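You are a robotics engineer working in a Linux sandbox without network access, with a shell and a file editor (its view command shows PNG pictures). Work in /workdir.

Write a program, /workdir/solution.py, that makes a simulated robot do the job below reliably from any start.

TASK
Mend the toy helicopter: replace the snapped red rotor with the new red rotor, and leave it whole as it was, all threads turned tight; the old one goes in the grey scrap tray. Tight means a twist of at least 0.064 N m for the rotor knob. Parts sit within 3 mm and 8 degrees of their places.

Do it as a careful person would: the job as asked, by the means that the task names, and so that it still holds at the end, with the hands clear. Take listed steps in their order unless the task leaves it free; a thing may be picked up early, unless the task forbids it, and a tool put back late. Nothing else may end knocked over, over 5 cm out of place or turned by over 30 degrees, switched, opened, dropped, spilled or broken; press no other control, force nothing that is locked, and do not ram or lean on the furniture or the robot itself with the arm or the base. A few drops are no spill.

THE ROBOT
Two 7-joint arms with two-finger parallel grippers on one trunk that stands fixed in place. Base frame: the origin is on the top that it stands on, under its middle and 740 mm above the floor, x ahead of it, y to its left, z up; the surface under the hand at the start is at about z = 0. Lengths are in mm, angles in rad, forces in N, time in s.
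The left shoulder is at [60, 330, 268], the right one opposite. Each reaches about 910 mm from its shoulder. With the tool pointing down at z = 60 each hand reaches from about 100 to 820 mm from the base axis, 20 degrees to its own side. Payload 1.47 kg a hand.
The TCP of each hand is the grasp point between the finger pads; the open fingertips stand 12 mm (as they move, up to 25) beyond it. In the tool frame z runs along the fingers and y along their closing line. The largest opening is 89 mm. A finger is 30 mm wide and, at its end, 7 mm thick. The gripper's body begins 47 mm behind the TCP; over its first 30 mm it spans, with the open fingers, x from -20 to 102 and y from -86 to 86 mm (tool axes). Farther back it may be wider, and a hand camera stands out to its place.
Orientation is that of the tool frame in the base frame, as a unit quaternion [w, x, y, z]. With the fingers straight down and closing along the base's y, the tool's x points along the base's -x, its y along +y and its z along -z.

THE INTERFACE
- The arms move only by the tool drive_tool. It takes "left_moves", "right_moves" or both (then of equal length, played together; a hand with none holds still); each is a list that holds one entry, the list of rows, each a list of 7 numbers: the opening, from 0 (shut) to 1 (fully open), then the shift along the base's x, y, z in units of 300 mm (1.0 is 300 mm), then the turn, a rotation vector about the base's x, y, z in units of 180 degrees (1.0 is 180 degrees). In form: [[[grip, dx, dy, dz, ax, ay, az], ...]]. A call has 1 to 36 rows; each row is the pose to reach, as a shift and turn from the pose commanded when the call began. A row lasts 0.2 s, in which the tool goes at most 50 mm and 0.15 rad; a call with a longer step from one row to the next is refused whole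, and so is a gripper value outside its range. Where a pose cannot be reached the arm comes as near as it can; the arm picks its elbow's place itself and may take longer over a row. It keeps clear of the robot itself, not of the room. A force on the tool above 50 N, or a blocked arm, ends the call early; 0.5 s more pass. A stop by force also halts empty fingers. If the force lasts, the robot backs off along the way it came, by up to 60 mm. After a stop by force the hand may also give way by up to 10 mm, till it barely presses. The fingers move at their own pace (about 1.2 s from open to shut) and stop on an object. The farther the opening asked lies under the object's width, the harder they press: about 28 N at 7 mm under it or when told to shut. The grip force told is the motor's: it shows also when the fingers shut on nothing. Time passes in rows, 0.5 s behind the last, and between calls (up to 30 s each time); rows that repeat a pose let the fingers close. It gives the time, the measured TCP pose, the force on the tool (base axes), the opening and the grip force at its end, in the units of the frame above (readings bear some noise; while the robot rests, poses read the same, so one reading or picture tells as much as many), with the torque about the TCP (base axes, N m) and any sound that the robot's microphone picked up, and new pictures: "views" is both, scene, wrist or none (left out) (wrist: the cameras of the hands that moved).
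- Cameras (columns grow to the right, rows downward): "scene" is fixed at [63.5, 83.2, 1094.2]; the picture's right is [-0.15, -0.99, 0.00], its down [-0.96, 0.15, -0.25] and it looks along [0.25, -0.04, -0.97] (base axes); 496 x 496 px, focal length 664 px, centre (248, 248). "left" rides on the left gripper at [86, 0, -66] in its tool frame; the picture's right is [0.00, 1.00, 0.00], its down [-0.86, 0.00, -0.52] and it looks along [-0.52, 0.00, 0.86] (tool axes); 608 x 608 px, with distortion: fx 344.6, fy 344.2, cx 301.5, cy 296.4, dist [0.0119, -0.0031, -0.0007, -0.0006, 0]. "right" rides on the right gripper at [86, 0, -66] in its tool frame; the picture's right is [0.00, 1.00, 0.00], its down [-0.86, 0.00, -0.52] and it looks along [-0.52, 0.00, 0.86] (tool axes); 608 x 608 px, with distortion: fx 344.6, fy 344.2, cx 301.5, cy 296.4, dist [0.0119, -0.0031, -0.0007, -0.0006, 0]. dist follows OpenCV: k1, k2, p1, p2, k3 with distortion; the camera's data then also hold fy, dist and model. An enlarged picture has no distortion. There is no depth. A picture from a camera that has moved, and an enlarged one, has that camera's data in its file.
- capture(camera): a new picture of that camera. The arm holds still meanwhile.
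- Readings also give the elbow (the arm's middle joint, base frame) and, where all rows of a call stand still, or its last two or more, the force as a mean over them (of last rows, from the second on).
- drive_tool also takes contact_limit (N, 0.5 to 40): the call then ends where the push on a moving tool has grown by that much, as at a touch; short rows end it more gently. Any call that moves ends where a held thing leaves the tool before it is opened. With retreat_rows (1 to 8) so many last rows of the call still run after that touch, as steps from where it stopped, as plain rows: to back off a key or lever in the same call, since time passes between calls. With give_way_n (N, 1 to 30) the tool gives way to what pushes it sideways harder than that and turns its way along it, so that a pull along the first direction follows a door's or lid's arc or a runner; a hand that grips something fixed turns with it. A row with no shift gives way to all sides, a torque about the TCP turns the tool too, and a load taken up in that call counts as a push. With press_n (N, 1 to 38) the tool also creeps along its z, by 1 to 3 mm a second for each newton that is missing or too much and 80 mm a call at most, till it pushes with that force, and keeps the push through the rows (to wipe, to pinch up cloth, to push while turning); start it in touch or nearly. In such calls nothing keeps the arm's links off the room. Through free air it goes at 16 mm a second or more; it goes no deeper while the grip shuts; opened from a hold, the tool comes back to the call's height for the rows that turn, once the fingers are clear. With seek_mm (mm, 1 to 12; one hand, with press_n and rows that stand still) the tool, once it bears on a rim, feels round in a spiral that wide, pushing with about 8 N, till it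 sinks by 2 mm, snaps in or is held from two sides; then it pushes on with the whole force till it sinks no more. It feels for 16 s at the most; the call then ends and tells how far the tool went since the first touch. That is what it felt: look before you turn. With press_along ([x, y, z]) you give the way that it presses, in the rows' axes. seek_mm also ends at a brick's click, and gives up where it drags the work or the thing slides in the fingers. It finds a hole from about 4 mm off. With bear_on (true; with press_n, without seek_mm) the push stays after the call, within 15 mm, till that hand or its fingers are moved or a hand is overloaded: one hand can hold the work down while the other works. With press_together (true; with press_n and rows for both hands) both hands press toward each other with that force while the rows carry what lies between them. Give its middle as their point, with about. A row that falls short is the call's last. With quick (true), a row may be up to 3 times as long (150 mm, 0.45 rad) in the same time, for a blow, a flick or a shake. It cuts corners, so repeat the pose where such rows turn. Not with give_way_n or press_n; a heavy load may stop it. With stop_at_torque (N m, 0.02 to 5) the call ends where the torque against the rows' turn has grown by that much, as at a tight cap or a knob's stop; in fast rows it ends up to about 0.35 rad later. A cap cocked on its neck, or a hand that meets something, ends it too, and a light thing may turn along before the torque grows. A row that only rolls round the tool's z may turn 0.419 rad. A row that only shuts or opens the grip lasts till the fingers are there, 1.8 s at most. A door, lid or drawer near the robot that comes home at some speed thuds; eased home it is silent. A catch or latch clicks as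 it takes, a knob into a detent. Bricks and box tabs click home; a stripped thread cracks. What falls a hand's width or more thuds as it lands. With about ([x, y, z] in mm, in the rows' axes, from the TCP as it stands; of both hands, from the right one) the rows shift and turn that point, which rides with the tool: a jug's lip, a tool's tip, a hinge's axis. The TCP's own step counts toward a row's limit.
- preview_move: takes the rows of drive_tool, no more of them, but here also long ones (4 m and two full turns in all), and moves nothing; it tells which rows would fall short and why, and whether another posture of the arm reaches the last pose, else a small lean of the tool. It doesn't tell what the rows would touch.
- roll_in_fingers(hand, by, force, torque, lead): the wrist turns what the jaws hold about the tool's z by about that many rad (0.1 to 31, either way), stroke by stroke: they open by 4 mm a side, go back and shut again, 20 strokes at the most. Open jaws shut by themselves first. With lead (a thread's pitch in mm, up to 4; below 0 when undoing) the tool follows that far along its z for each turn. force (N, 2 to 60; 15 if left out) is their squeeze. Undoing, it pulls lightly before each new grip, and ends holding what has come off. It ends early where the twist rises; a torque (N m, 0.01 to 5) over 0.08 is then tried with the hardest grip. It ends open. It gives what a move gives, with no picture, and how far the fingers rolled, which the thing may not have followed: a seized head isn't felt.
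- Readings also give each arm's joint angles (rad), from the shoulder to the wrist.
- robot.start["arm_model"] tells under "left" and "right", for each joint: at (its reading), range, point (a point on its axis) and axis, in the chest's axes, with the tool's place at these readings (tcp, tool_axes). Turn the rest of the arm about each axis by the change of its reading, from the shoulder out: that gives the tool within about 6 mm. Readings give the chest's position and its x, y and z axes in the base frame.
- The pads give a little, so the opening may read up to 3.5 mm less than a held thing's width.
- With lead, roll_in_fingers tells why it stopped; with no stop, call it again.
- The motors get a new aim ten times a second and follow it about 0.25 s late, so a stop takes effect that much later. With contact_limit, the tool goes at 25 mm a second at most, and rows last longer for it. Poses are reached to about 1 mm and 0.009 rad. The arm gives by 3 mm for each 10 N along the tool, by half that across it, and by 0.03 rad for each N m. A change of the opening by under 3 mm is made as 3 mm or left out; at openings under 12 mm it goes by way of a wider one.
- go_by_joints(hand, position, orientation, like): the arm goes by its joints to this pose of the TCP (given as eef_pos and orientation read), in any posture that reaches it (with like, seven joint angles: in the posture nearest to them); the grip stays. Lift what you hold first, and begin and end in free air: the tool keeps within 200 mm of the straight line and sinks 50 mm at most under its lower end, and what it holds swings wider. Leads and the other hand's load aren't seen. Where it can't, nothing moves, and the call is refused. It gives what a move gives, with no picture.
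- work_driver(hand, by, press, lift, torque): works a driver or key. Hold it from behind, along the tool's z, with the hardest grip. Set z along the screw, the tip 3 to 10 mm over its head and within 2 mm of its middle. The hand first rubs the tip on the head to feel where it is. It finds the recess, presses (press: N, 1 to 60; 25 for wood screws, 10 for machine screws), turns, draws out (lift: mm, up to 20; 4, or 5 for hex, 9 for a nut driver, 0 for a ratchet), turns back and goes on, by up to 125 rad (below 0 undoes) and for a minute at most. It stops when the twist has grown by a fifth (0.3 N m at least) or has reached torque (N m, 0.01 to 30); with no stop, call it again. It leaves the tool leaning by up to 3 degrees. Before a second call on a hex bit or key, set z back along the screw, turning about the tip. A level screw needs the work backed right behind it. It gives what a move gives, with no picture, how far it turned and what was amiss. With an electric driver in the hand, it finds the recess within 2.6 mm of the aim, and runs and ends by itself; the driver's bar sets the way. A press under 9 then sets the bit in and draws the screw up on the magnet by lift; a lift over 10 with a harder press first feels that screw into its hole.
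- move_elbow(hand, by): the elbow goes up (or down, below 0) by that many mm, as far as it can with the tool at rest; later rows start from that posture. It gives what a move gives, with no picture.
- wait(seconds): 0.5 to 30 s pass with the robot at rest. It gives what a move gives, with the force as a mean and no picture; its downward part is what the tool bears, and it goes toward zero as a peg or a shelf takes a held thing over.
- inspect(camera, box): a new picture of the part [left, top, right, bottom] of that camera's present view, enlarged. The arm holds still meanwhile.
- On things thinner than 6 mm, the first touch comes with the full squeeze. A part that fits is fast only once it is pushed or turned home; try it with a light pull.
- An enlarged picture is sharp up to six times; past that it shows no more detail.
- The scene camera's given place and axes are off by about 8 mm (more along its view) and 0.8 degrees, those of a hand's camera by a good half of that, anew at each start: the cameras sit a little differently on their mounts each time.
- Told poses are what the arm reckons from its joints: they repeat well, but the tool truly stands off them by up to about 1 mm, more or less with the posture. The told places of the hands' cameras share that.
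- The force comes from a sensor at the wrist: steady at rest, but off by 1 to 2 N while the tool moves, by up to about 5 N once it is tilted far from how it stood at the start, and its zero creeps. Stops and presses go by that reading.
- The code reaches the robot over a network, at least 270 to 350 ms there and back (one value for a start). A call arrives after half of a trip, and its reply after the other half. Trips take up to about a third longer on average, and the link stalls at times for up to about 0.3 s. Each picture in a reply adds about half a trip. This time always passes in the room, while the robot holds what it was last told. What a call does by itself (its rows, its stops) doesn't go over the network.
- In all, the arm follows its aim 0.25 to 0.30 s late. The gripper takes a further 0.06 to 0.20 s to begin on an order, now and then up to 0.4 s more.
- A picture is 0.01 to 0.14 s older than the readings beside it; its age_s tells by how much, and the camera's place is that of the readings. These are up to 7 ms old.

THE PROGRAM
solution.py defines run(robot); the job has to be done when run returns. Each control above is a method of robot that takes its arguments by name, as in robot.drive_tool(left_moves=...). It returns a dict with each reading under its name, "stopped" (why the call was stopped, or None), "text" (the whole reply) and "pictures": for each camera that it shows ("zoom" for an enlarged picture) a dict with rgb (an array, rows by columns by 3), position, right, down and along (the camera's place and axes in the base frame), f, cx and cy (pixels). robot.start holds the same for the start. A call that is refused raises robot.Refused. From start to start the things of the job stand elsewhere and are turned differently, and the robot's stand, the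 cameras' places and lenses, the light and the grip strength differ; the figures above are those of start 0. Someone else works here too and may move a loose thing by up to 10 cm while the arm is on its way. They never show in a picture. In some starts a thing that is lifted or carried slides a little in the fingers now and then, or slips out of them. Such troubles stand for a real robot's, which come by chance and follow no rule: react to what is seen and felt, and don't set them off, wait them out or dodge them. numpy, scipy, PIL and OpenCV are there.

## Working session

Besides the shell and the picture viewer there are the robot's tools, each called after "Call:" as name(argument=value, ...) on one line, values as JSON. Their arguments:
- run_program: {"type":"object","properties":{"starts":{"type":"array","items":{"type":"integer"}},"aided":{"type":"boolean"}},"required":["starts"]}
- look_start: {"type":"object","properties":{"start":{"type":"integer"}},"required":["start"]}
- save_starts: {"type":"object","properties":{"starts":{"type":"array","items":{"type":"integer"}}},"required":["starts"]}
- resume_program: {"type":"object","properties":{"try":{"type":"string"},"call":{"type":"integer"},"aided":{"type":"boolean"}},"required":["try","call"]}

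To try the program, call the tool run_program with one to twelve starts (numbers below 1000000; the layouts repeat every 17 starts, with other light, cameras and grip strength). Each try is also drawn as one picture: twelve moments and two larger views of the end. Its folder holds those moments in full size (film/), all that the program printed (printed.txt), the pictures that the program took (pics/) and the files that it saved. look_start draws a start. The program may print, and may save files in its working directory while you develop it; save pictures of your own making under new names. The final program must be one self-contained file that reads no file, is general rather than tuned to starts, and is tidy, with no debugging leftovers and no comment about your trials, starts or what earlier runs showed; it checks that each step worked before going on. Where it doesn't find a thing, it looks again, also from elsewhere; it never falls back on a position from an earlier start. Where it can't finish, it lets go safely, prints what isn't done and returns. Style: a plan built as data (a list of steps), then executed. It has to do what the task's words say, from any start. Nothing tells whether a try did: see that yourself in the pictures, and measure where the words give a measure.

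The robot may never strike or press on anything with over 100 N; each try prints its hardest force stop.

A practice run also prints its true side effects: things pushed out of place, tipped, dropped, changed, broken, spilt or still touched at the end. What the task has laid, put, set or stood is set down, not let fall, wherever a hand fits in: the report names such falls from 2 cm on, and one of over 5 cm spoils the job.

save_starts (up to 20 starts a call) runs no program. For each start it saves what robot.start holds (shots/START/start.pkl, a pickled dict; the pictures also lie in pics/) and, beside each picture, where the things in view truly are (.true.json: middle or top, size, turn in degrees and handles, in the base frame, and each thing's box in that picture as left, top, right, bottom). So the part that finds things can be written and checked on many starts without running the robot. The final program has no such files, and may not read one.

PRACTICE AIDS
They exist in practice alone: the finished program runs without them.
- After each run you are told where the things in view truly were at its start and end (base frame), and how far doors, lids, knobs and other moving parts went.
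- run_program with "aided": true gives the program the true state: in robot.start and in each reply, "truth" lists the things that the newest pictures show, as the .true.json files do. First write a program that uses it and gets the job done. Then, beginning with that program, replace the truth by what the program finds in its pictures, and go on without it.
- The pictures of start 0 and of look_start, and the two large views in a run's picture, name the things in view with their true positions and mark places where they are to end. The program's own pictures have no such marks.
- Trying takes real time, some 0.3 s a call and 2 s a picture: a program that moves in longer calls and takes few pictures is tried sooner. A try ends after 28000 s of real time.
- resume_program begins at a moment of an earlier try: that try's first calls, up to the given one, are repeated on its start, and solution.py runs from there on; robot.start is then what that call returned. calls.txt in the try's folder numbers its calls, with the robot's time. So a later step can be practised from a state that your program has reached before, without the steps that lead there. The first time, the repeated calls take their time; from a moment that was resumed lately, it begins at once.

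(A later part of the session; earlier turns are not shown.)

```bash
cd /workdir && sed -n 420,840p solution.py
```

```text
    def steady_push(self):
        self.reading = self.robot.wait(seconds=1.0)
        return self.push()

    def twist(self):
        return self.read("ft_torque")[2]

    def measured_attitude(self):
        w, x, y, z = self.read("orientation")
        return Rotation.from_quat([x, y, z, w]).as_matrix() * [1, -1, -1]

    def adopt_reading(self):
        self.place, self.attitude = self.read("eef_pos"), self.measured_attitude()
        self.yaw += wrap(math.atan2(self.attitude[1, 0], self.attitude[0, 0]) - self.yaw)

    def bearing(self, point):
        return math.atan2(point[1] - self.shoulder[1], point[0] - self.shoulder[0])

    def roll(self, point, yaw):
        return wrap(yaw - self.bearing(point))

    def grips(self, part):
        return -3 < self.read("grip_width") - part.width < 2

    def play(self, poses, **stops):
        """Go through (place, yaw) poses, and see that the hand arrives with its load."""
        rows = [[self.opening / OPEN, *(place - self.place) / 300,
                 *Rotation.from_matrix(turned(yaw) @ self.attitude.T).as_rotvec() / math.pi]
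                for place, yaw in poses]
        self.reading = self.robot.drive_tool(**{f"{self.hand}_moves": [np.array(rows).tolist()]}, **stops)
        self.place, self.yaw = poses[-1]
        self.attitude = turned(self.yaw)
        trouble = self.reading["stopped"]
        give = 3.5 + 0.8 * np.linalg.norm(self.read("ft_force"))
        if not trouble and np.linalg.norm(self.read("eef_pos") - self.place) > give:
            trouble = f"the {self.hand} hand falls short of {np.round(self.place)}"
            if apart(self.place, self.shoulder) < CRAMPED:
                self.reading = self.robot.move_elbow(hand=self.hand, by=-100)
        if trouble:
            self.yaw = self.bearing(self.read("eef_pos"))
            self.adopt_reading()
        if self.load and not self.grips(self.load):
            trouble = f"the {self.load.name} has slipped out of the fingers"
        if trouble:
            raise Trouble(trouble)

    def move(self, place=None, yaw=None, opening=None, pace=45, swing=0.38, settle=False, **stops):
        """Go along an arc round the shoulder, by pace and swing a row; what isn't given stays as it is."""
        place = self.place if place is None else np.array(place, float)
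        yaw = self.yaw if yaw is None else self.bearing(place) + np.clip(self.roll(place, yaw), -MOST_ROLL, MOST_ROLL)
        self.opening = self.opening if opening is None else opening
        start = np.array([apart(self.place, self.shoulder), self.bearing(self.place), self.place[2], self.yaw])
        change = np.array([apart(place, self.shoulder), self.bearing(place), place[2], yaw]) - start
        way = math.hypot(change[0], change[1] * (start[0] + max(change[0], 0)), change[2])
        only_rolls = way == 0 and np.allclose(self.attitude, turned(self.yaw))
        count = math.ceil(max(0.1, way / pace, abs(change[3]) / (swing if only_rolls else min(swing, 0.13))))
        poses = [(at_height(self.shoulder + radius * heading(bearing), z), angle)
                 for radius, bearing, z, angle in (start + change * (i + 1) / count for i in range(count))]
        poses[-1:] = [(place, yaw)] * (3 if settle else 1)
        for first in range(0, len(poses), 36):
            self.play(poses[first:first + 36], **stops)

    def shift(self, z, **how):
        self.move(at_height(self.place, z), **how)

    def travel(self, place, yaw, opening=None):
        """Go up, across and down through free air."""
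        height = max(self.place[2], place[2], CARRY)
        if apart(place, self.place) > 15 or abs(wrap(yaw - self.yaw)) > deg(15):
            if self.place[2] < height - 1:
                self.shift(height)
            if place[2] < height - 1:
                self.move(at_height(place, height), yaw, opening)
        if place[2] < min(self.place[2], CARRY) - 1:
            self.move(place, yaw, opening, contact_limit=TOUCH)
        else:
            self.move(place, yaw, opening)
        self.place = self.place + 0.25 * (self.read("eef_pos") - self.place)

    def swivel(self, first_joint):
        """Turn the shoulder round its post, with the hand staying where it is."""
        like = self.read("joint angles")
        like[[0, 2]] = first_joint, like[0] + like[2] - first_joint
        self.reading = self.robot.go_by_joints(hand=self.hand, position=self.read("eef_pos").tolist(),
                                               orientation=self.read("orientation").tolist(), like=like.tolist())
        self.adopt_reading()

    def touch_down(self, start, end):
        """Go down in small steps till something bears the load; gives that height, or None."""
        free = self.steady_push()
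        for z in np.arange(start, end, -1.5):
            self.shift(z, pace=10, settle=True)
            if self.push() - free > 1.5:
                self.ease()
                return self.place[2]
        return None

    def ease(self):
        """Stop pressing."""
        self.shift(self.read("eef_pos")[2], settle=True)

    def let_go(self):
        self.load = None
        self.move(opening=AJAR)

    def look(self):
        return View(self.robot.capture(camera=self.hand)["pictures"][self.hand], self.mount)

    def look_at(self, point, half_size):
        """An enlarged view of the surroundings of a point."""
        lens = self.robot.start["pictures"][self.hand]
        right, down, along = (self.measured_attitude() @ self.lens_axes).T
        eye = self.read("eef_pos") + self.measured_attitude() @ self.lens_place
        camera = Camera(dict(lens, position=eye, right=right, down=down, along=along), self.mount)
        size = len(lens["rgb"])
        half = int(np.clip(half_size * camera.pixels_per_mm(point), size / 12, size / 2))
        u, v = np.clip(camera.project(point), half, size - half).astype(int).tolist()
        reply = self.robot.inspect(camera=self.hand, box=[u - half, v - half, u + half, v + half])
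        return View(reply["pictures"]["zoom"], self.mount)


# ---------------------------------------------------------------- the job

@dataclass(eq=False)
class Part:
    name: str
    section: list
    seat: float                 # its height on the mast
    shape: list = None          # its blades, if it is a rotor
    faint: bool = False         # few of its edges stand out
    place: np.ndarray = None
    yaw: float = 0.0
    angle: float = 0.0          # the yaw that it ought to have against the helicopter's nose
    astray: bool = False        # it isn't where it was last seen
    barred: list = field(default_factory=list)  # yaws at which the fingers didn't get down to it

    @property
    def height(self):
        return max(z for _, z in self.section)

    @property
    def width(self):
        return 2 * max(r for r, _ in self.section)

    def body(self, on_mast=False, yaw=None):
        tip = MAST_TIP - self.seat
        sections = [self.section, mast(tip)] if on_mast and tip > self.height else [self.section]
        blades = [(self.yaw if yaw is None else yaw, BLADE_HEIGHT)] if self.shape else []
        return Body(sections, 0.15 if self.faint else 0.21, blades)

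    def cover(self, place, yaw):
        """Points that cover it as seen from above."""
        return place + np.outer(range(-75, 76, 15) if self.shape else [0], heading(yaw))


STATIONS = [("right", 350, -40), ("right", 300, 110), ("right", 350, -280), ("left", 350, 420), ("left", 330, 230)]
STATION_HEIGHT = 350
OVERVIEW = 240          # a TCP height from which the whole helicopter shows
HOVER = 160             # a TCP height with the fingertips just above it
SIDE_VIEW = deg(108)    # the side of the helicopter from which no blade hides its tail
STROKE = deg(260)
LIGHT = 5               # the depth by which the knob is pressed while it runs freely
FINGERS = np.array([[x, y, 0] for x in (-15, 15) for y in (-40, 0, 40)], float)
PALM = np.array([[x, y, 0] for x in (-30, 15, 60, 102) for y in (-65, -22, 22, 65)], float)


class Job:
    """What is known of the things on the table, and the steps that the plan is made of."""

    def __init__(self, robot):
        self.arms = {hand: Arm(robot, hand) for hand in ("left", "right")}
        self.arm = self.arms["left"]
        self.parts = dict(old=Part("snapped rotor", HUB, 66, SNAPPED_RED), new=Part("new rotor", HUB, 66, WHOLE_RED),
                          spacer=Part("spacer", SPACER, 80), yellow=Part("yellow rotor", HUB, 96, WHOLE_YELLOW),
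                          knob=Part("knob", KNOB, KNOB_HOME, faint=True))
        self.stack = [Part("helicopter", BOSS, 58, faint=True),
                      *(self.parts[key] for key in ("old", "spacer", "yellow", "knob"))]
        self.mast, self.nose = None, 0.0
        self.home, self.home_nose = np.zeros(3), 0.0    # how the helicopter ought to stand
        self.tray, self.tray_yaw = None, 0.0
        self.spares, self.room = None, None
        self.blocked = []           # spots where something was in the way of a part
        self.firm = 9.5             # the depth by which the knob is pressed for the hardest twists

    # ------------------------------------------------------------ changing hands

    def use(self, hand):
        if self.arm.hand != hand:
            self.rest(self.arm)
            self.arm = self.arms[hand]

    def use_tray_hand(self):
        self.use("right" if apart(self.tray, self.arms["right"].shoulder) < 640 else "left")

    def rest(self, arm):
        """Move an arm out of the other's way; the left one stretched, so that its elbow keeps in."""
        if arm.hand == "right":
            arm.travel([350, -280, STATION_HEIGHT], 0.0)
            return
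        y = arm.place[1] if self.mast is None else self.mast[1] + 400
        bearing = math.asin(np.clip(y - arm.shoulder[1], 0, 150) / 420)
        roll = math.copysign(deg(140), arm.yaw - arm.bearing(arm.place))
        arm.travel(at_height(arm.shoulder + 420 * heading(bearing), STATION_HEIGHT), bearing + roll)
        if self.mast is not None and apart(self.mast, arm.shoulder) < 300 and arm.read("joint angles")[0] < 0.4:
            arm.swivel(0.6)     # or the shoulder's housing would be in the way of the other hand's camera

    # ------------------------------------------------------------ finding things

    def views(self, near=None, yaw=0.0, hands=None):
        """Views to search in, as (view, middle, reach): from above near, then from each station."""
        if near is not None:
            self.arm.travel(at_height(near, OVERVIEW + 30), yaw)
            yield self.arm.look(), near, 130
        for hand, x, y in STATIONS:
            if hand in (hands or [self.arm.hand]):
                self.use(hand)
                self.arm.travel([x, y, STATION_HEIGHT], 0.0)
                yield self.arm.look(), np.array([x - 50, y, 0.0]), 340

    def clear_of(self, view, z, gap, parts):
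        """A test for places at height z that aren't seen within gap of one of the parts."""
        taken = [view.slide(point + BLADE_HEIGHT * UP, z + BLADE_HEIGHT) for part in parts
                 if part.place is not None and part is not self.arm.load for point in part.cover(part.place, part.yaw)]
        return lambda places: np.all([np.linalg.norm(places[..., :2] - other[:2], axis=-1) > gap for other in taken]
                                     + [places[..., 0] > 0], 0)

    def search(self, name, shape, z, views, sure, least, gap=0, others=()):
        """The view, place and yaw of the first sure match of a shape, or else of the best fair one."""
        found = []
        for view, middle, reach in views:
            allowed = self.clear_of(view, z, gap, others)
            found.append((view, *find_shape(view, shape, at_height(middle, z), reach, allowed)))
            if found[-1][-1] > sure:
                break
        *best, score = max(found, key=lambda entry: entry[-1])
        if score < least:
            raise Trouble(f"the {name} isn't to be seen")
        return best

    def set_mast(self, place):
        self.mast = at_height(place, 0)
        for part in self.stack:
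            part.place = at_height(place, part.seat)

    def find_helicopter(self):
        yellow = self.parts["yellow"]
        views = self.views(self.mast, self.nose + SIDE_VIEW)
        if yellow in self.stack:
            view, place, _ = self.search("helicopter", WHOLE_YELLOW, yellow.seat, views, sure=0.6, least=0.4)
        else:
            view, place, _ = self.search("helicopter", HELICOPTER, 0, views, sure=0.65, least=0.42)
        self.set_mast(place)
        self.read_yaws(view)

    def find_tray(self):
        if self.tray is None:
            views = self.views(hands=["right", "left"])
        else:
            views = self.views(self.tray, self.handy(self.tray, self.tray_yaw + math.pi / 2))
        _, self.tray, self.tray_yaw = self.search("scrap tray", TRAY, 0, views, sure=0.45, least=0.3,
                                                  gap=90, others=[self.parts["new"]])

    def find(self, part):
        """Search for a part that lies loose."""
        others = [other for other in self.parts.values() if other is not part]
        views = self.views(part.place, self.arm.yaw)
        if part.shape:
            _, part.place, part.yaw = self.search(part.name, part.shape, 2, views, sure=0.65, least=0.45, gap=16,
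                                                  others=[other for other in others if other.shape])
            part.astray = False
            return
        for view, middle, reach in views:
            allowed = self.clear_of(view, 2, 12, others)
            for guess in find_round(view, part.body(), at_height(middle, 2), reach, allowed)[:4]:
                place = self.measure(part.body(), guess, reach=6, depth=4)
                if place is not None:
                    part.place, part.astray = place, False
                    return
        raise Trouble(f"the {part.name} isn't to be seen")

    def measure(self, body, guess, reach, depth=0.0):
        """The place of a body near guess, from an enlarged picture; None if it isn't there."""
        view = self.arm.look_at(guess + 12 * UP, 24 + reach)
        place, score = fit(view, body, guess, reach, depth)
        return place if score > body.least else None

    def measure_mast(self, reach):
        """Locate the mast by the topmost thing on it, which must be at its seat."""
        top = self.stack[-1]
        place = self.measure(top.body(on_mast=True), at_height(self.mast, top.seat), reach)
        if place is not None:
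            self.set_mast(place)
        return place is not None

    def read_yaws(self, view):
        self.nose = find_yaw(view, HELICOPTER, self.mast)[0]
        for part in self.stack:
            if part.shape:
                part.yaw = find_yaw(view, part.shape, part.place)[0]

    def look_over(self):
        """Locate the helicopter from above, with its yaw and that of its rotors."""
        for _ in range(4):
            side = self.nose + SIDE_VIEW
            self.arm.travel(at_height(self.mast, OVERVIEW), side)
            if not self.measure_mast(reach=18):
                creep = self.mast - self.home
                self.find_helicopter()
                self.home = self.mast - creep   # a jump is someone else's doing, and stays
            elif self.arm.load:
                return
            else:
                self.read_yaws(self.arm.look())
                if abs(wrap(self.nose + SIDE_VIEW - side)) < deg(30):
                    return
        raise Trouble("the mast isn't to be seen")

    def calibrate(self):
        """Learn how the camera sits on its mount from four views of the topmost part on the mast."""
        arm, top = self.arm, self.stack[-1]
        if arm.calibrated:
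            return
        arm.mount = np.zeros(6)
        self.find_helicopter()
        sightings, guess = [], top.place
        for z, roll, reach in ((OVERVIEW + 30, 0, 20), (HOVER + 5, 120, 16), (HOVER + 5, 0, 10), (HOVER + 5, -120, 6)):
            arm.travel(at_height(guess, z), arm.bearing(guess) + deg(roll), AJAR)
            view = arm.look_at(guess + 12 * UP, 24 + reach)
            place, score = fit(view, top.body(on_mast=True), guess, reach, depth=0.7 * reach)
            if score < top.body().least:
                raise Trouble(f"the {top.name} isn't where it was seen before")
            sightings.append((view, place + top.height * UP))
            arm.mount, point, error = solve_mount(sightings, top.seat + top.height)
            guess = point - top.height * UP
        if error > 1.5:
            raise Trouble(f"the views of the {top.name} disagree by {error:.1f} mm")
        arm.calibrated = True
        self.set_mast(guess)

    # ------------------------------------------------------------ choosing where and how to hold

    def handy(self, place, yaw):
        """Of yaw and its opposite, the one that rolls the hand least."""
        return min(yaw, yaw + math.pi, key=lambda a: abs(self.arm.roll(place, a)))

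    def lying(self, but):
        """Points that cover the loose parts but one."""
        return [point for part in self.parts.values() if part is not but and part not in self.stack
                for point in part.cover(part.place, part.yaw)]

    def gaps(self, part, places, yaw, lying):
        """For a part held at each of the places, the least gaps to the known things and to the clutter."""
        tall = [(self.mast, 90), (self.mast - 100 * heading(self.nose), 25), (np.zeros(3), 55),
                *((arm.shoulder, 75) for arm in self.arms.values())]
        above = places[:, None] + PALM @ turned(yaw).T
        below = places[:, None] + np.vstack([FINGERS @ turned(yaw).T, part.cover(0, yaw)])
        known = [np.linalg.norm(points[..., :2] - middle[:2], axis=-1).min(1) - radius
                 for points, things in ((above, tall), (below, tall + [(point, 14) for point in lying]))
                 for middle, radius in things]
        over_tray = np.any([np.linalg.norm(above - tray, axis=-1) < 150 for tray in (self.tray, self.spares)], 0)
        return [np.min(known, 0), np.where(over_tray, np.inf, self.room.around(above)).min(1) + 15]

    def grip_yaw(self, part):
        """The yaw at which the hand has the most room round a part."""
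        arm = self.arm
        if part in self.stack:
            return self.handy(part.place, part.yaw) if part.shape else arm.yaw
        tips = np.array([[x, y + math.copysign(part.width / 2, y), 0] for x in (-15, 0, 15) for y in (-15, -5, 5, 15)])

        def worth(yaw):
            beside_tips = abs(self.room.around(part.place + tips @ turned(yaw).T)).min()
            gaps = np.append(self.gaps(part, part.place[None], yaw, self.lying(part)), beside_tips)
            barred = sum(math.cos(yaw - other) ** 8 for other in part.barred)
            return np.minimum(gaps, 20) @ [2, 0.5, 2] - 40 * barred - abs(arm.roll(part.place, yaw))

        yaws = part.yaw + np.radians(range(0, 360, 180 if part.shape else 15))
        return max((yaw for yaw in yaws if abs(arm.roll(part.place, yaw)) < MOST_ROLL), key=worth)

    def free_spot(self, part):
        """The place and yaw at which a part can lie on the table with the most room for the hand."""
        arm, yellow = self.arm, self.parts["yellow"]
        lying = self.lying(part) + self.blocked
        if yellow in self.stack and part is not yellow:
            lying += list(yellow.cover(*self.free_spot(yellow)))
        places = np.array([(x, y, 0.0) for x in range(100, 410, 10) for y in range(-330, 210, 10)
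                           if CRAMPED < apart((x, y), arm.shoulder) < 600])
        bearings = np.array([arm.bearing(place) for place in places])
        past_trunk = (abs(bearings) > deg(68)) & (np.linalg.norm(places - arm.shoulder, axis=1) > 280)
        choices = []
        for yaw in np.radians(range(0, 360, 15)):
            below = places[:, None] + np.vstack([FINGERS @ turned(yaw).T, 1.15 * part.cover(0, yaw)])
            gap = np.min([self.room.around(below).min(1), *self.gaps(part, places, yaw, lying)], 0)
            worth = np.minimum(gap, 30) - 0.02 * np.linalg.norm(places - self.mast, axis=1)
            worth[past_trunk | (abs(wrap(yaw - bearings)) > MOST_ROLL - deg(10))] = -np.inf
            choices.append((worth.max(), places[worth.argmax()], yaw))
        return max(choices, key=lambda choice: choice[0])[1:]

    # ------------------------------------------------------------ taking and putting

    def sight(self, part):
        """Hover over a part and locate it closely; tells whether it is there."""
        arm = self.arm
        if part in self.stack:
            self.look_over()
            arm.travel(at_height(part.place, HOVER), self.grip_yaw(part), AJAR)
            return self.measure_mast(reach=6)
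        arm.travel(part.place + (part.height + FINGER + 22) * UP, self.grip_yaw(part), AJAR)
        place = self.measure(part.body(), part.place, reach=14, depth=5)
        if place is None:
            return False
        floor = TRAY_FLOOR if place[2] > TRAY_FLOOR / 2 else 0
        view = arm.look()
        part.place = view.slide(place, floor)
        if part.shape:
            part.yaw = find_yaw(view, part.shape, part.place)[0]
        return True

    def close_on(self, part, yaw):
        arm = self.arm
        arm.move(at_height(part.place, arm.place[2]), yaw, opening=part.width + 10)
```

```bash
cd /workdir && sed -n 840,1260p solution.py
```

```text
        arm.move(at_height(part.place, arm.place[2]), yaw, opening=part.width + 10)
        part.barred.append(arm.yaw)
        arm.shift(part.place[2] + GRIP, contact_limit=TOUCH)
        part.barred.clear()
        arm.move(opening=0)
        if not arm.grips(part):
            raise Trouble(f"the fingers have missed the {part.name}")

    def locate(self, part):
        """Hover over a part, searching for it if it isn't where it was."""
        for _ in range(3):
            if part.astray:
                self.find(part)
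            if self.sight(part):
                return
            part.astray = part not in self.stack
        raise Trouble(f"the {part.name} can't be located")

    def take(self, part):
        arm = self.arm
        if part is self.parts["knob"] and part in self.stack:
            self.unscrew_knob()
        if arm.load is not part:
            self.locate(part)
            self.close_on(part, arm.yaw + wrap(part.yaw - arm.yaw, math.pi) if part.shape else None)
            self.lift(part)

    def lift(self, part):
        self.arm.load = part
        if part in self.stack:
            self.stack.remove(part)
        self.arm.shift(CARRY, pace=15)

    def put(self, part, place, yaw):
        """Set the held part down by touch, and see that it stands there."""
        arm = self.arm
        arm.travel(place + (GRIP + 12) * UP, yaw)
        if arm.touch_down(place[2] + GRIP + 6, place[2] + GRIP - 10) is None:
            raise Trouble(f"nothing bears the {part.name}")
        arm.shift(arm.place[2] + 1)     # so that no fingertip drags on the ground
        arm.let_go()
        part.place, part.yaw = place, arm.yaw
        arm.shift(place[2] + part.height + FINGER + 22)
        part.astray = self.measure(part.body(), place, reach=8, depth=4) is None
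        arm.shift(CARRY)

    def set_down(self):
        """Put what the hand holds on a free spot of the table."""
        if self.arm.load:
            place, yaw = self.free_spot(self.arm.load)
            self.blocked.append(place)
            self.put(self.arm.load, place, yaw)
            self.blocked.pop()

    # ------------------------------------------------------------ onto the mast

    def hold_over_mast(self, part, yaw):
        """Bring the held part above the mast's tip; gives its place relative to the TCP."""
        arm = self.arm
        for _ in range(3):
            aside = 25 * heading(yaw + math.pi / 2)
            arm.travel(at_height(self.mast + aside, CARRY - 5), yaw)
            if self.measure_mast(reach=8):
                break
            self.look_over()
        else:
            raise Trouble("the mast isn't to be seen")
        tcp, attitude = arm.read("eef_pos"), arm.measured_attitude()
        view = arm.look_at(tcp - 20 * UP, 30)
        place, score = fit(view, part.body(yaw=0.0), tcp - GRIP * UP, reach=8, depth=8, attitude=attitude)
        if score < 0.8 * part.body().least:
            raise Trouble(f"the {part.name} sits askew in the fingers")
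        offset = place - tcp
        arm.move(at_height(self.mast, MAST_TIP + 4) - offset, pace=15)
        return offset

    def feel_in(self, part, tip, depths, most):
        """Lower the held part over the tip in stages, giving way where the chamfer of its bore pushes it."""
        arm = self.arm
        arm.steady_push()
        free = arm.read("ft_force")
        for _ in range(5):
            for depth in depths:
                arm.shift(tip - depth, pace=2, settle=True)
                x, y, push = arm.read("ft_force") - free
                if push > most:
                    break
            else:
                return free[2]
            arm.shift(tip + 3)
            arm.move(arm.place + heading(math.atan2(y, x)))
        raise Trouble(f"the {part.name} has missed the mast's tip")

    def thread_on(self, part, yaw):
        """Lower the held ring over the mast's tip until it rests on its seat."""
        arm = self.arm
        offset = self.hold_over_mast(part, yaw)
        self.feel_in(part, MAST_TIP - offset[2], depths=(2, 5, 8), most=2.5)
        seat = part.seat - offset[2]
        arm.shift(seat + 6, contact_limit=TOUCH)
        z = arm.touch_down(seat + 3, seat - 8)
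        if z is None or z > seat + 5:
            raise Trouble(f"the {part.name} doesn't go home on the mast")

    def add_to_stack(self, part):
        part.yaw, part.astray = self.arm.yaw, False
        self.stack.append(part)
        self.set_mast(self.mast)

    # ------------------------------------------------------------ turning the knob

    def grip_knob(self, roll):
        """Locate the knob between the open fingers and take hold of it."""
        arm, knob = self.arm, self.parts["knob"]
        for _ in range(3):
            if apart(arm.place, self.mast) < 6 and arm.place[2] < HOVER:
                arm.move(yaw=arm.bearing(arm.place) + roll)
            else:
                arm.travel(at_height(self.mast, HOVER + 5), arm.bearing(self.mast) + roll, AJAR)
            place = self.measure(knob.body(), knob.place, reach=6, depth=3)
            if place is not None:
                break
            self.look_over()
        else:
            raise Trouble("the knob isn't to be seen")
        knob.seat = place[2]
        self.set_mast(place)
        arm.move(at_height(place, arm.place[2]))
        if arm.place[2] > place[2] + GRIP + 5:
            arm.shift(place[2] + GRIP + 2, contact_limit=TOUCH)
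        arm.shift(place[2] + GRIP + 0.5)
        arm.move(opening=0, settle=True)
        if not arm.grips(knob):
            raise Trouble("the fingers have missed the knob")

    def press_knob(self, depth):
        """Aim so many mm too low with the gripped knob, so that the table holds the helicopter."""
        self.arm.shift(self.parts["knob"].seat + GRIP - depth, pace=3)

    def turn_knob(self, by, swing=0.38):
        self.arm.move(yaw=self.arm.yaw + by, swing=swing, settle=True)

    def knob_holds(self, idle=-math.inf):
        """Lift the gripped knob a little; tells whether the helicopter came along, and then sets it down."""
        arm, below = self.arm, self.parts["yellow"]
        arm.ease()
        z = arm.place[2]
        arm.shift(z + 4)
        if arm.steady_push() > idle - 0.75 * WEIGHT:
            arm.shift(z + 16, pace=4)
            if self.measure(below.body(on_mast=True), below.place, reach=3) is not None:
                return False
            arm.shift(z + 4, pace=4)
        return arm.touch_down(z, z - 6) is not None

    def release_knob(self):
        self.arm.ease()
        self.arm.let_go()

    # ------------------------------------------------------------ the steps

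    def survey(self):
        self.use("right")
        self.find_helicopter()
        self.find(self.parts["new"])
        self.spares = self.parts["new"].place
        self.find_tray()
        self.use("right")
        self.rest(self.arms["left"])

    def map_room(self):
        self.room = Room(next(self.views())[0])

    def note_rotors(self):
        self.look_over()
        self.home, self.home_nose = self.mast, self.nose
        for key, model in (("yellow", "yellow"), ("new", "old")):
            self.parts[key].angle = self.parts[model].yaw - self.nose

    def loosen_knob(self):
        self.grip_knob(-deg(60))
        idle = self.arm.twist()
        self.press_knob(self.firm)
        self.turn_knob(deg(50), swing=0.08)
        stuck = abs(self.arm.twist() - idle) > 0.05
        self.release_knob()
        if stuck:
            self.firm += 2
            self.straighten()
            raise Trouble("the knob hasn't come loose")

    def unscrew_knob(self):
        arm, knob = self.arm, self.parts["knob"]
        idle = [arm.steady_push()]
        for _ in range(16):
            if knob not in self.stack:
                return
            self.grip_knob(-STROKE / 2)
            twist = arm.twist()
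            self.press_knob(LIGHT)
            self.turn_knob(deg(15))
            if abs(arm.twist() - twist) > 0.05 and knob.seat > THREAD_START - 1.5:
                self.free_thread()
                continue
            self.turn_knob(STROKE - deg(15))
            if knob.seat > THREAD_START - 1.5 and not self.knob_holds(np.median(idle[-5:])):
                knob.seat = THREAD_START
                self.lift(knob)
            else:
                self.release_knob()
                idle.append(arm.steady_push())
        raise Trouble("the knob doesn't come off")

    def free_thread(self):
        """Turn in a knob that binds at the start of its thread."""
        self.release_knob()
        self.grip_knob(STROKE / 2)
        self.press_knob(LIGHT)
        self.turn_knob(-STROKE)
        self.release_knob()

    def lay_aside(self, key):
        part = self.parts[key]
        if part in self.stack or part is self.arm.load:
            self.take(part)
            self.set_down()
        if part.astray:
            self.find(part)

    def scrap(self, key):
        part = self.parts[key]
        self.take(part)
        self.find_tray()
        self.put(part, at_height(self.tray, TRAY_FLOOR), self.handy(self.tray, self.tray_yaw))
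        self.find_tray()
        if part.astray:
            self.find(part)
        ends = (part.place - self.tray + np.outer([-86, 86], heading(part.yaw))) @ turned(self.tray_yaw)
        if (abs(ends[:, :2]) > TRAY_INSIDE).any():
            raise Trouble(f"the {part.name} doesn't lie inside the tray")

    def mount(self, key):
        arm, part = self.arm, self.parts[key]
        if part not in self.stack:
            self.take(part)
            self.thread_on(part, self.handy(self.mast, self.nose + (part.angle if part.shape else SIDE_VIEW)))
            arm.let_go()
            self.add_to_stack(part)
            arm.shift(HOVER)
        if not self.measure_mast(reach=4):
            self.look_over()

    def start_knob(self):
        arm, knob = self.arm, self.parts["knob"]
        if knob in self.stack:
            return
        self.take(knob)
        offset = self.hold_over_mast(knob, arm.bearing(self.mast) + STROKE / 2)
        idle = self.feel_in(knob, MAST_TIP - offset[2], depths=(3, MAST_TIP - THREAD_START + 3.5), most=13)
        self.turn_knob(-STROKE)
        if not self.knob_holds(idle):
            raise Trouble("the thread hasn't caught")
        self.release_knob()
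        knob.seat = THREAD_START - THREAD_PITCH * STROKE / (2 * math.pi)
        self.add_to_stack(knob)

    def screw_knob(self):
        """Whole strokes while the knob is high, then short steps till it resists."""
        arm, knob = self.arm, self.parts["knob"]
        for _ in range(14):
            self.grip_knob(STROKE / 2)
            idle, nearly_home = arm.twist(), knob.seat < KNOB_HOME + 1.7
            self.press_knob(LIGHT + 1.5 * nearly_home)
            for by in [STROKE / 12] * 12 if nearly_home else [STROKE]:
                self.turn_knob(-by)
                if nearly_home and abs(arm.twist() - idle) > 0.7 * TIGHT:
                    self.release_knob()
                    return
            self.release_knob()
        raise Trouble("the knob doesn't run home")

    def tighten_knob(self):
        """Turn on till the twist is well over the mark, or stays over it while the helicopter slides."""
        arm = self.arm
        self.grip_knob(STROKE / 2)
        idle, twists = arm.twist(), [0.7 * TIGHT]
        self.press_knob(self.firm)
        for _ in range(20):
            self.turn_knob(-deg(4 if twists[-1] > 0.5 * TIGHT else 12))
            twists.append(abs(arm.twist() - idle))
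            if sum(twists[-2:]) / 2 > 1.55 * TIGHT or min(twists[-5:]) > 1.2 * TIGHT:
                self.release_knob()
                return
        self.release_knob()
        self.firm += 1
        raise Trouble(f"the knob has only taken {max(twists[1:]):.2f} N m")

    def straighten(self):
        """If the helicopter has crept, lift it a little by its tight knob and put it back."""
        arm = self.arm
        for _ in range(4):
            self.look_over()
            error = wrap(self.home_nose - self.nose)
            if abs(error) < deg(10) and apart(self.mast, self.home) < 20:
                return
            self.grip_knob(-error / 2)
            z = arm.place[2]
            arm.shift(z + 4, pace=4)
            arm.move(arm.place + self.home - self.mast, arm.yaw + error, pace=4, swing=0.08)
            arm.shift(z - 0.5, pace=2, settle=True)
            self.release_knob()
            self.set_mast(self.home)
            self.nose = self.home_nose
        raise Trouble("the helicopter stays out of its place")

    def true_rotors(self):
        """Turn each rotor by a blade until it stands as the one before it did."""
        arm = self.arm
        for _ in range(5):
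            self.look_over()
            errors = [(wrap(self.nose + part.angle - part.yaw, math.pi), part) for part in self.stack if part.shape]
            error, part = max(errors, key=lambda entry: abs(entry[0]))
            if abs(error) < deg(4):
                return
            blade = max(part.yaw, part.yaw + math.pi, key=lambda a: apart(self.mast + 55 * heading(a), (0, 0)))
            arm.travel(at_height(self.mast + 55 * heading(blade), HOVER), self.handy(self.mast, blade), AJAR)
            arm.shift(part.seat + 2 + FINGER, contact_limit=TOUCH)
            arm.move(opening=23)
            steps, yaw = np.linspace(0, error + math.copysign(deg(2), error), 12), arm.yaw
            arm.play([(at_height(self.mast + 55 * heading(blade + a), arm.place[2]), yaw + a) for a in steps])
            arm.let_go()
        raise Trouble(f"the {part.name} stays {math.degrees(abs(error)):.0f} degrees off")

    def withdraw(self):
        self.rest(self.arm)

    # ------------------------------------------------------------ after trouble

    def recover(self):
        """Get the hand into free air, and take note of a part that has left it."""
        arm = self.arm
        part, arm.load = arm.load, None
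        arm.ease()
        over_mast = part and apart(arm.place, self.mast) < 15
        threaded = over_mast and part is self.parts["knob"] and arm.place[2] < MAST_TIP + GRIP
        if part and arm.grips(part) and not (threaded and self.knob_holds()):
            arm.load = part
        else:
            arm.let_go()
            if part:
                part.place, part.astray = at_height(arm.place, 0), True
        arm.shift(max(arm.place[2], CARRY), pace=15)
        if over_mast and part.astray:
            if self.measure(part.body(on_mast=True), at_height(self.mast, part.seat), reach=4, depth=3) is not None:
                self.add_to_stack(part)


# ---------------------------------------------------------------- the plan

PLAN = [
    ("find the helicopter, the new rotor and the scrap tray", Job.survey),
    ("calibrate the camera", Job.calibrate),
    ("map the free room on the table", Job.map_room),
    ("note how the rotors stand", Job.note_rotors),
    ("loosen the knob", Job.loosen_knob),
    ("unscrew the knob", Job.unscrew_knob),
    ("lay the knob aside", Job.lay_aside, "knob"),
    ("lay the yellow rotor aside", Job.lay_aside, "yellow"),
    ("lay the spacer aside", Job.lay_aside, "spacer"),
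    ("change to the hand that reaches the scrap tray", Job.use_tray_hand),
    ("calibrate that hand's camera", Job.calibrate),
    ("put the snapped rotor in the scrap tray", Job.scrap, "old"),
    ("change to the right hand", Job.use, "right"),
    ("mount the new rotor", Job.mount, "new"),
    ("turn the new rotor true", Job.true_rotors),
    ("mount the spacer", Job.mount, "spacer"),
    ("mount the yellow rotor", Job.mount, "yellow"),
    ("start the knob on its thread", Job.start_knob),
    ("screw the knob down", Job.screw_knob),
    ("tighten the knob", Job.tighten_knob),
    ("stand the helicopter as it stood", Job.straighten),
    ("turn both rotors true", Job.true_rotors),
    ("move the hand clear", Job.withdraw),
]
ATTEMPTS = 4


def run(robot):
    job = Job(robot)

    def works(title, action, *arguments):
        try:
            action(job, *arguments)
            return True
        except (Trouble, robot.Refused) as trouble:
            print(f"{title}: {trouble}")
            return False

    for index, step in enumerate(PLAN):
        for attempt in range(ATTEMPTS):
            if works(*step):
                break
            works("get clear", Job.recover)
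            if attempt > 0 and not works("set the part down", Job.set_down):
                works("get clear", Job.recover)
        else:
            works("move the hand clear", Job.withdraw)
            print("Not done: " + "; ".join(title for title, *_ in PLAN[index:]) + ".")
            return
    print("The helicopter is mended.")
```

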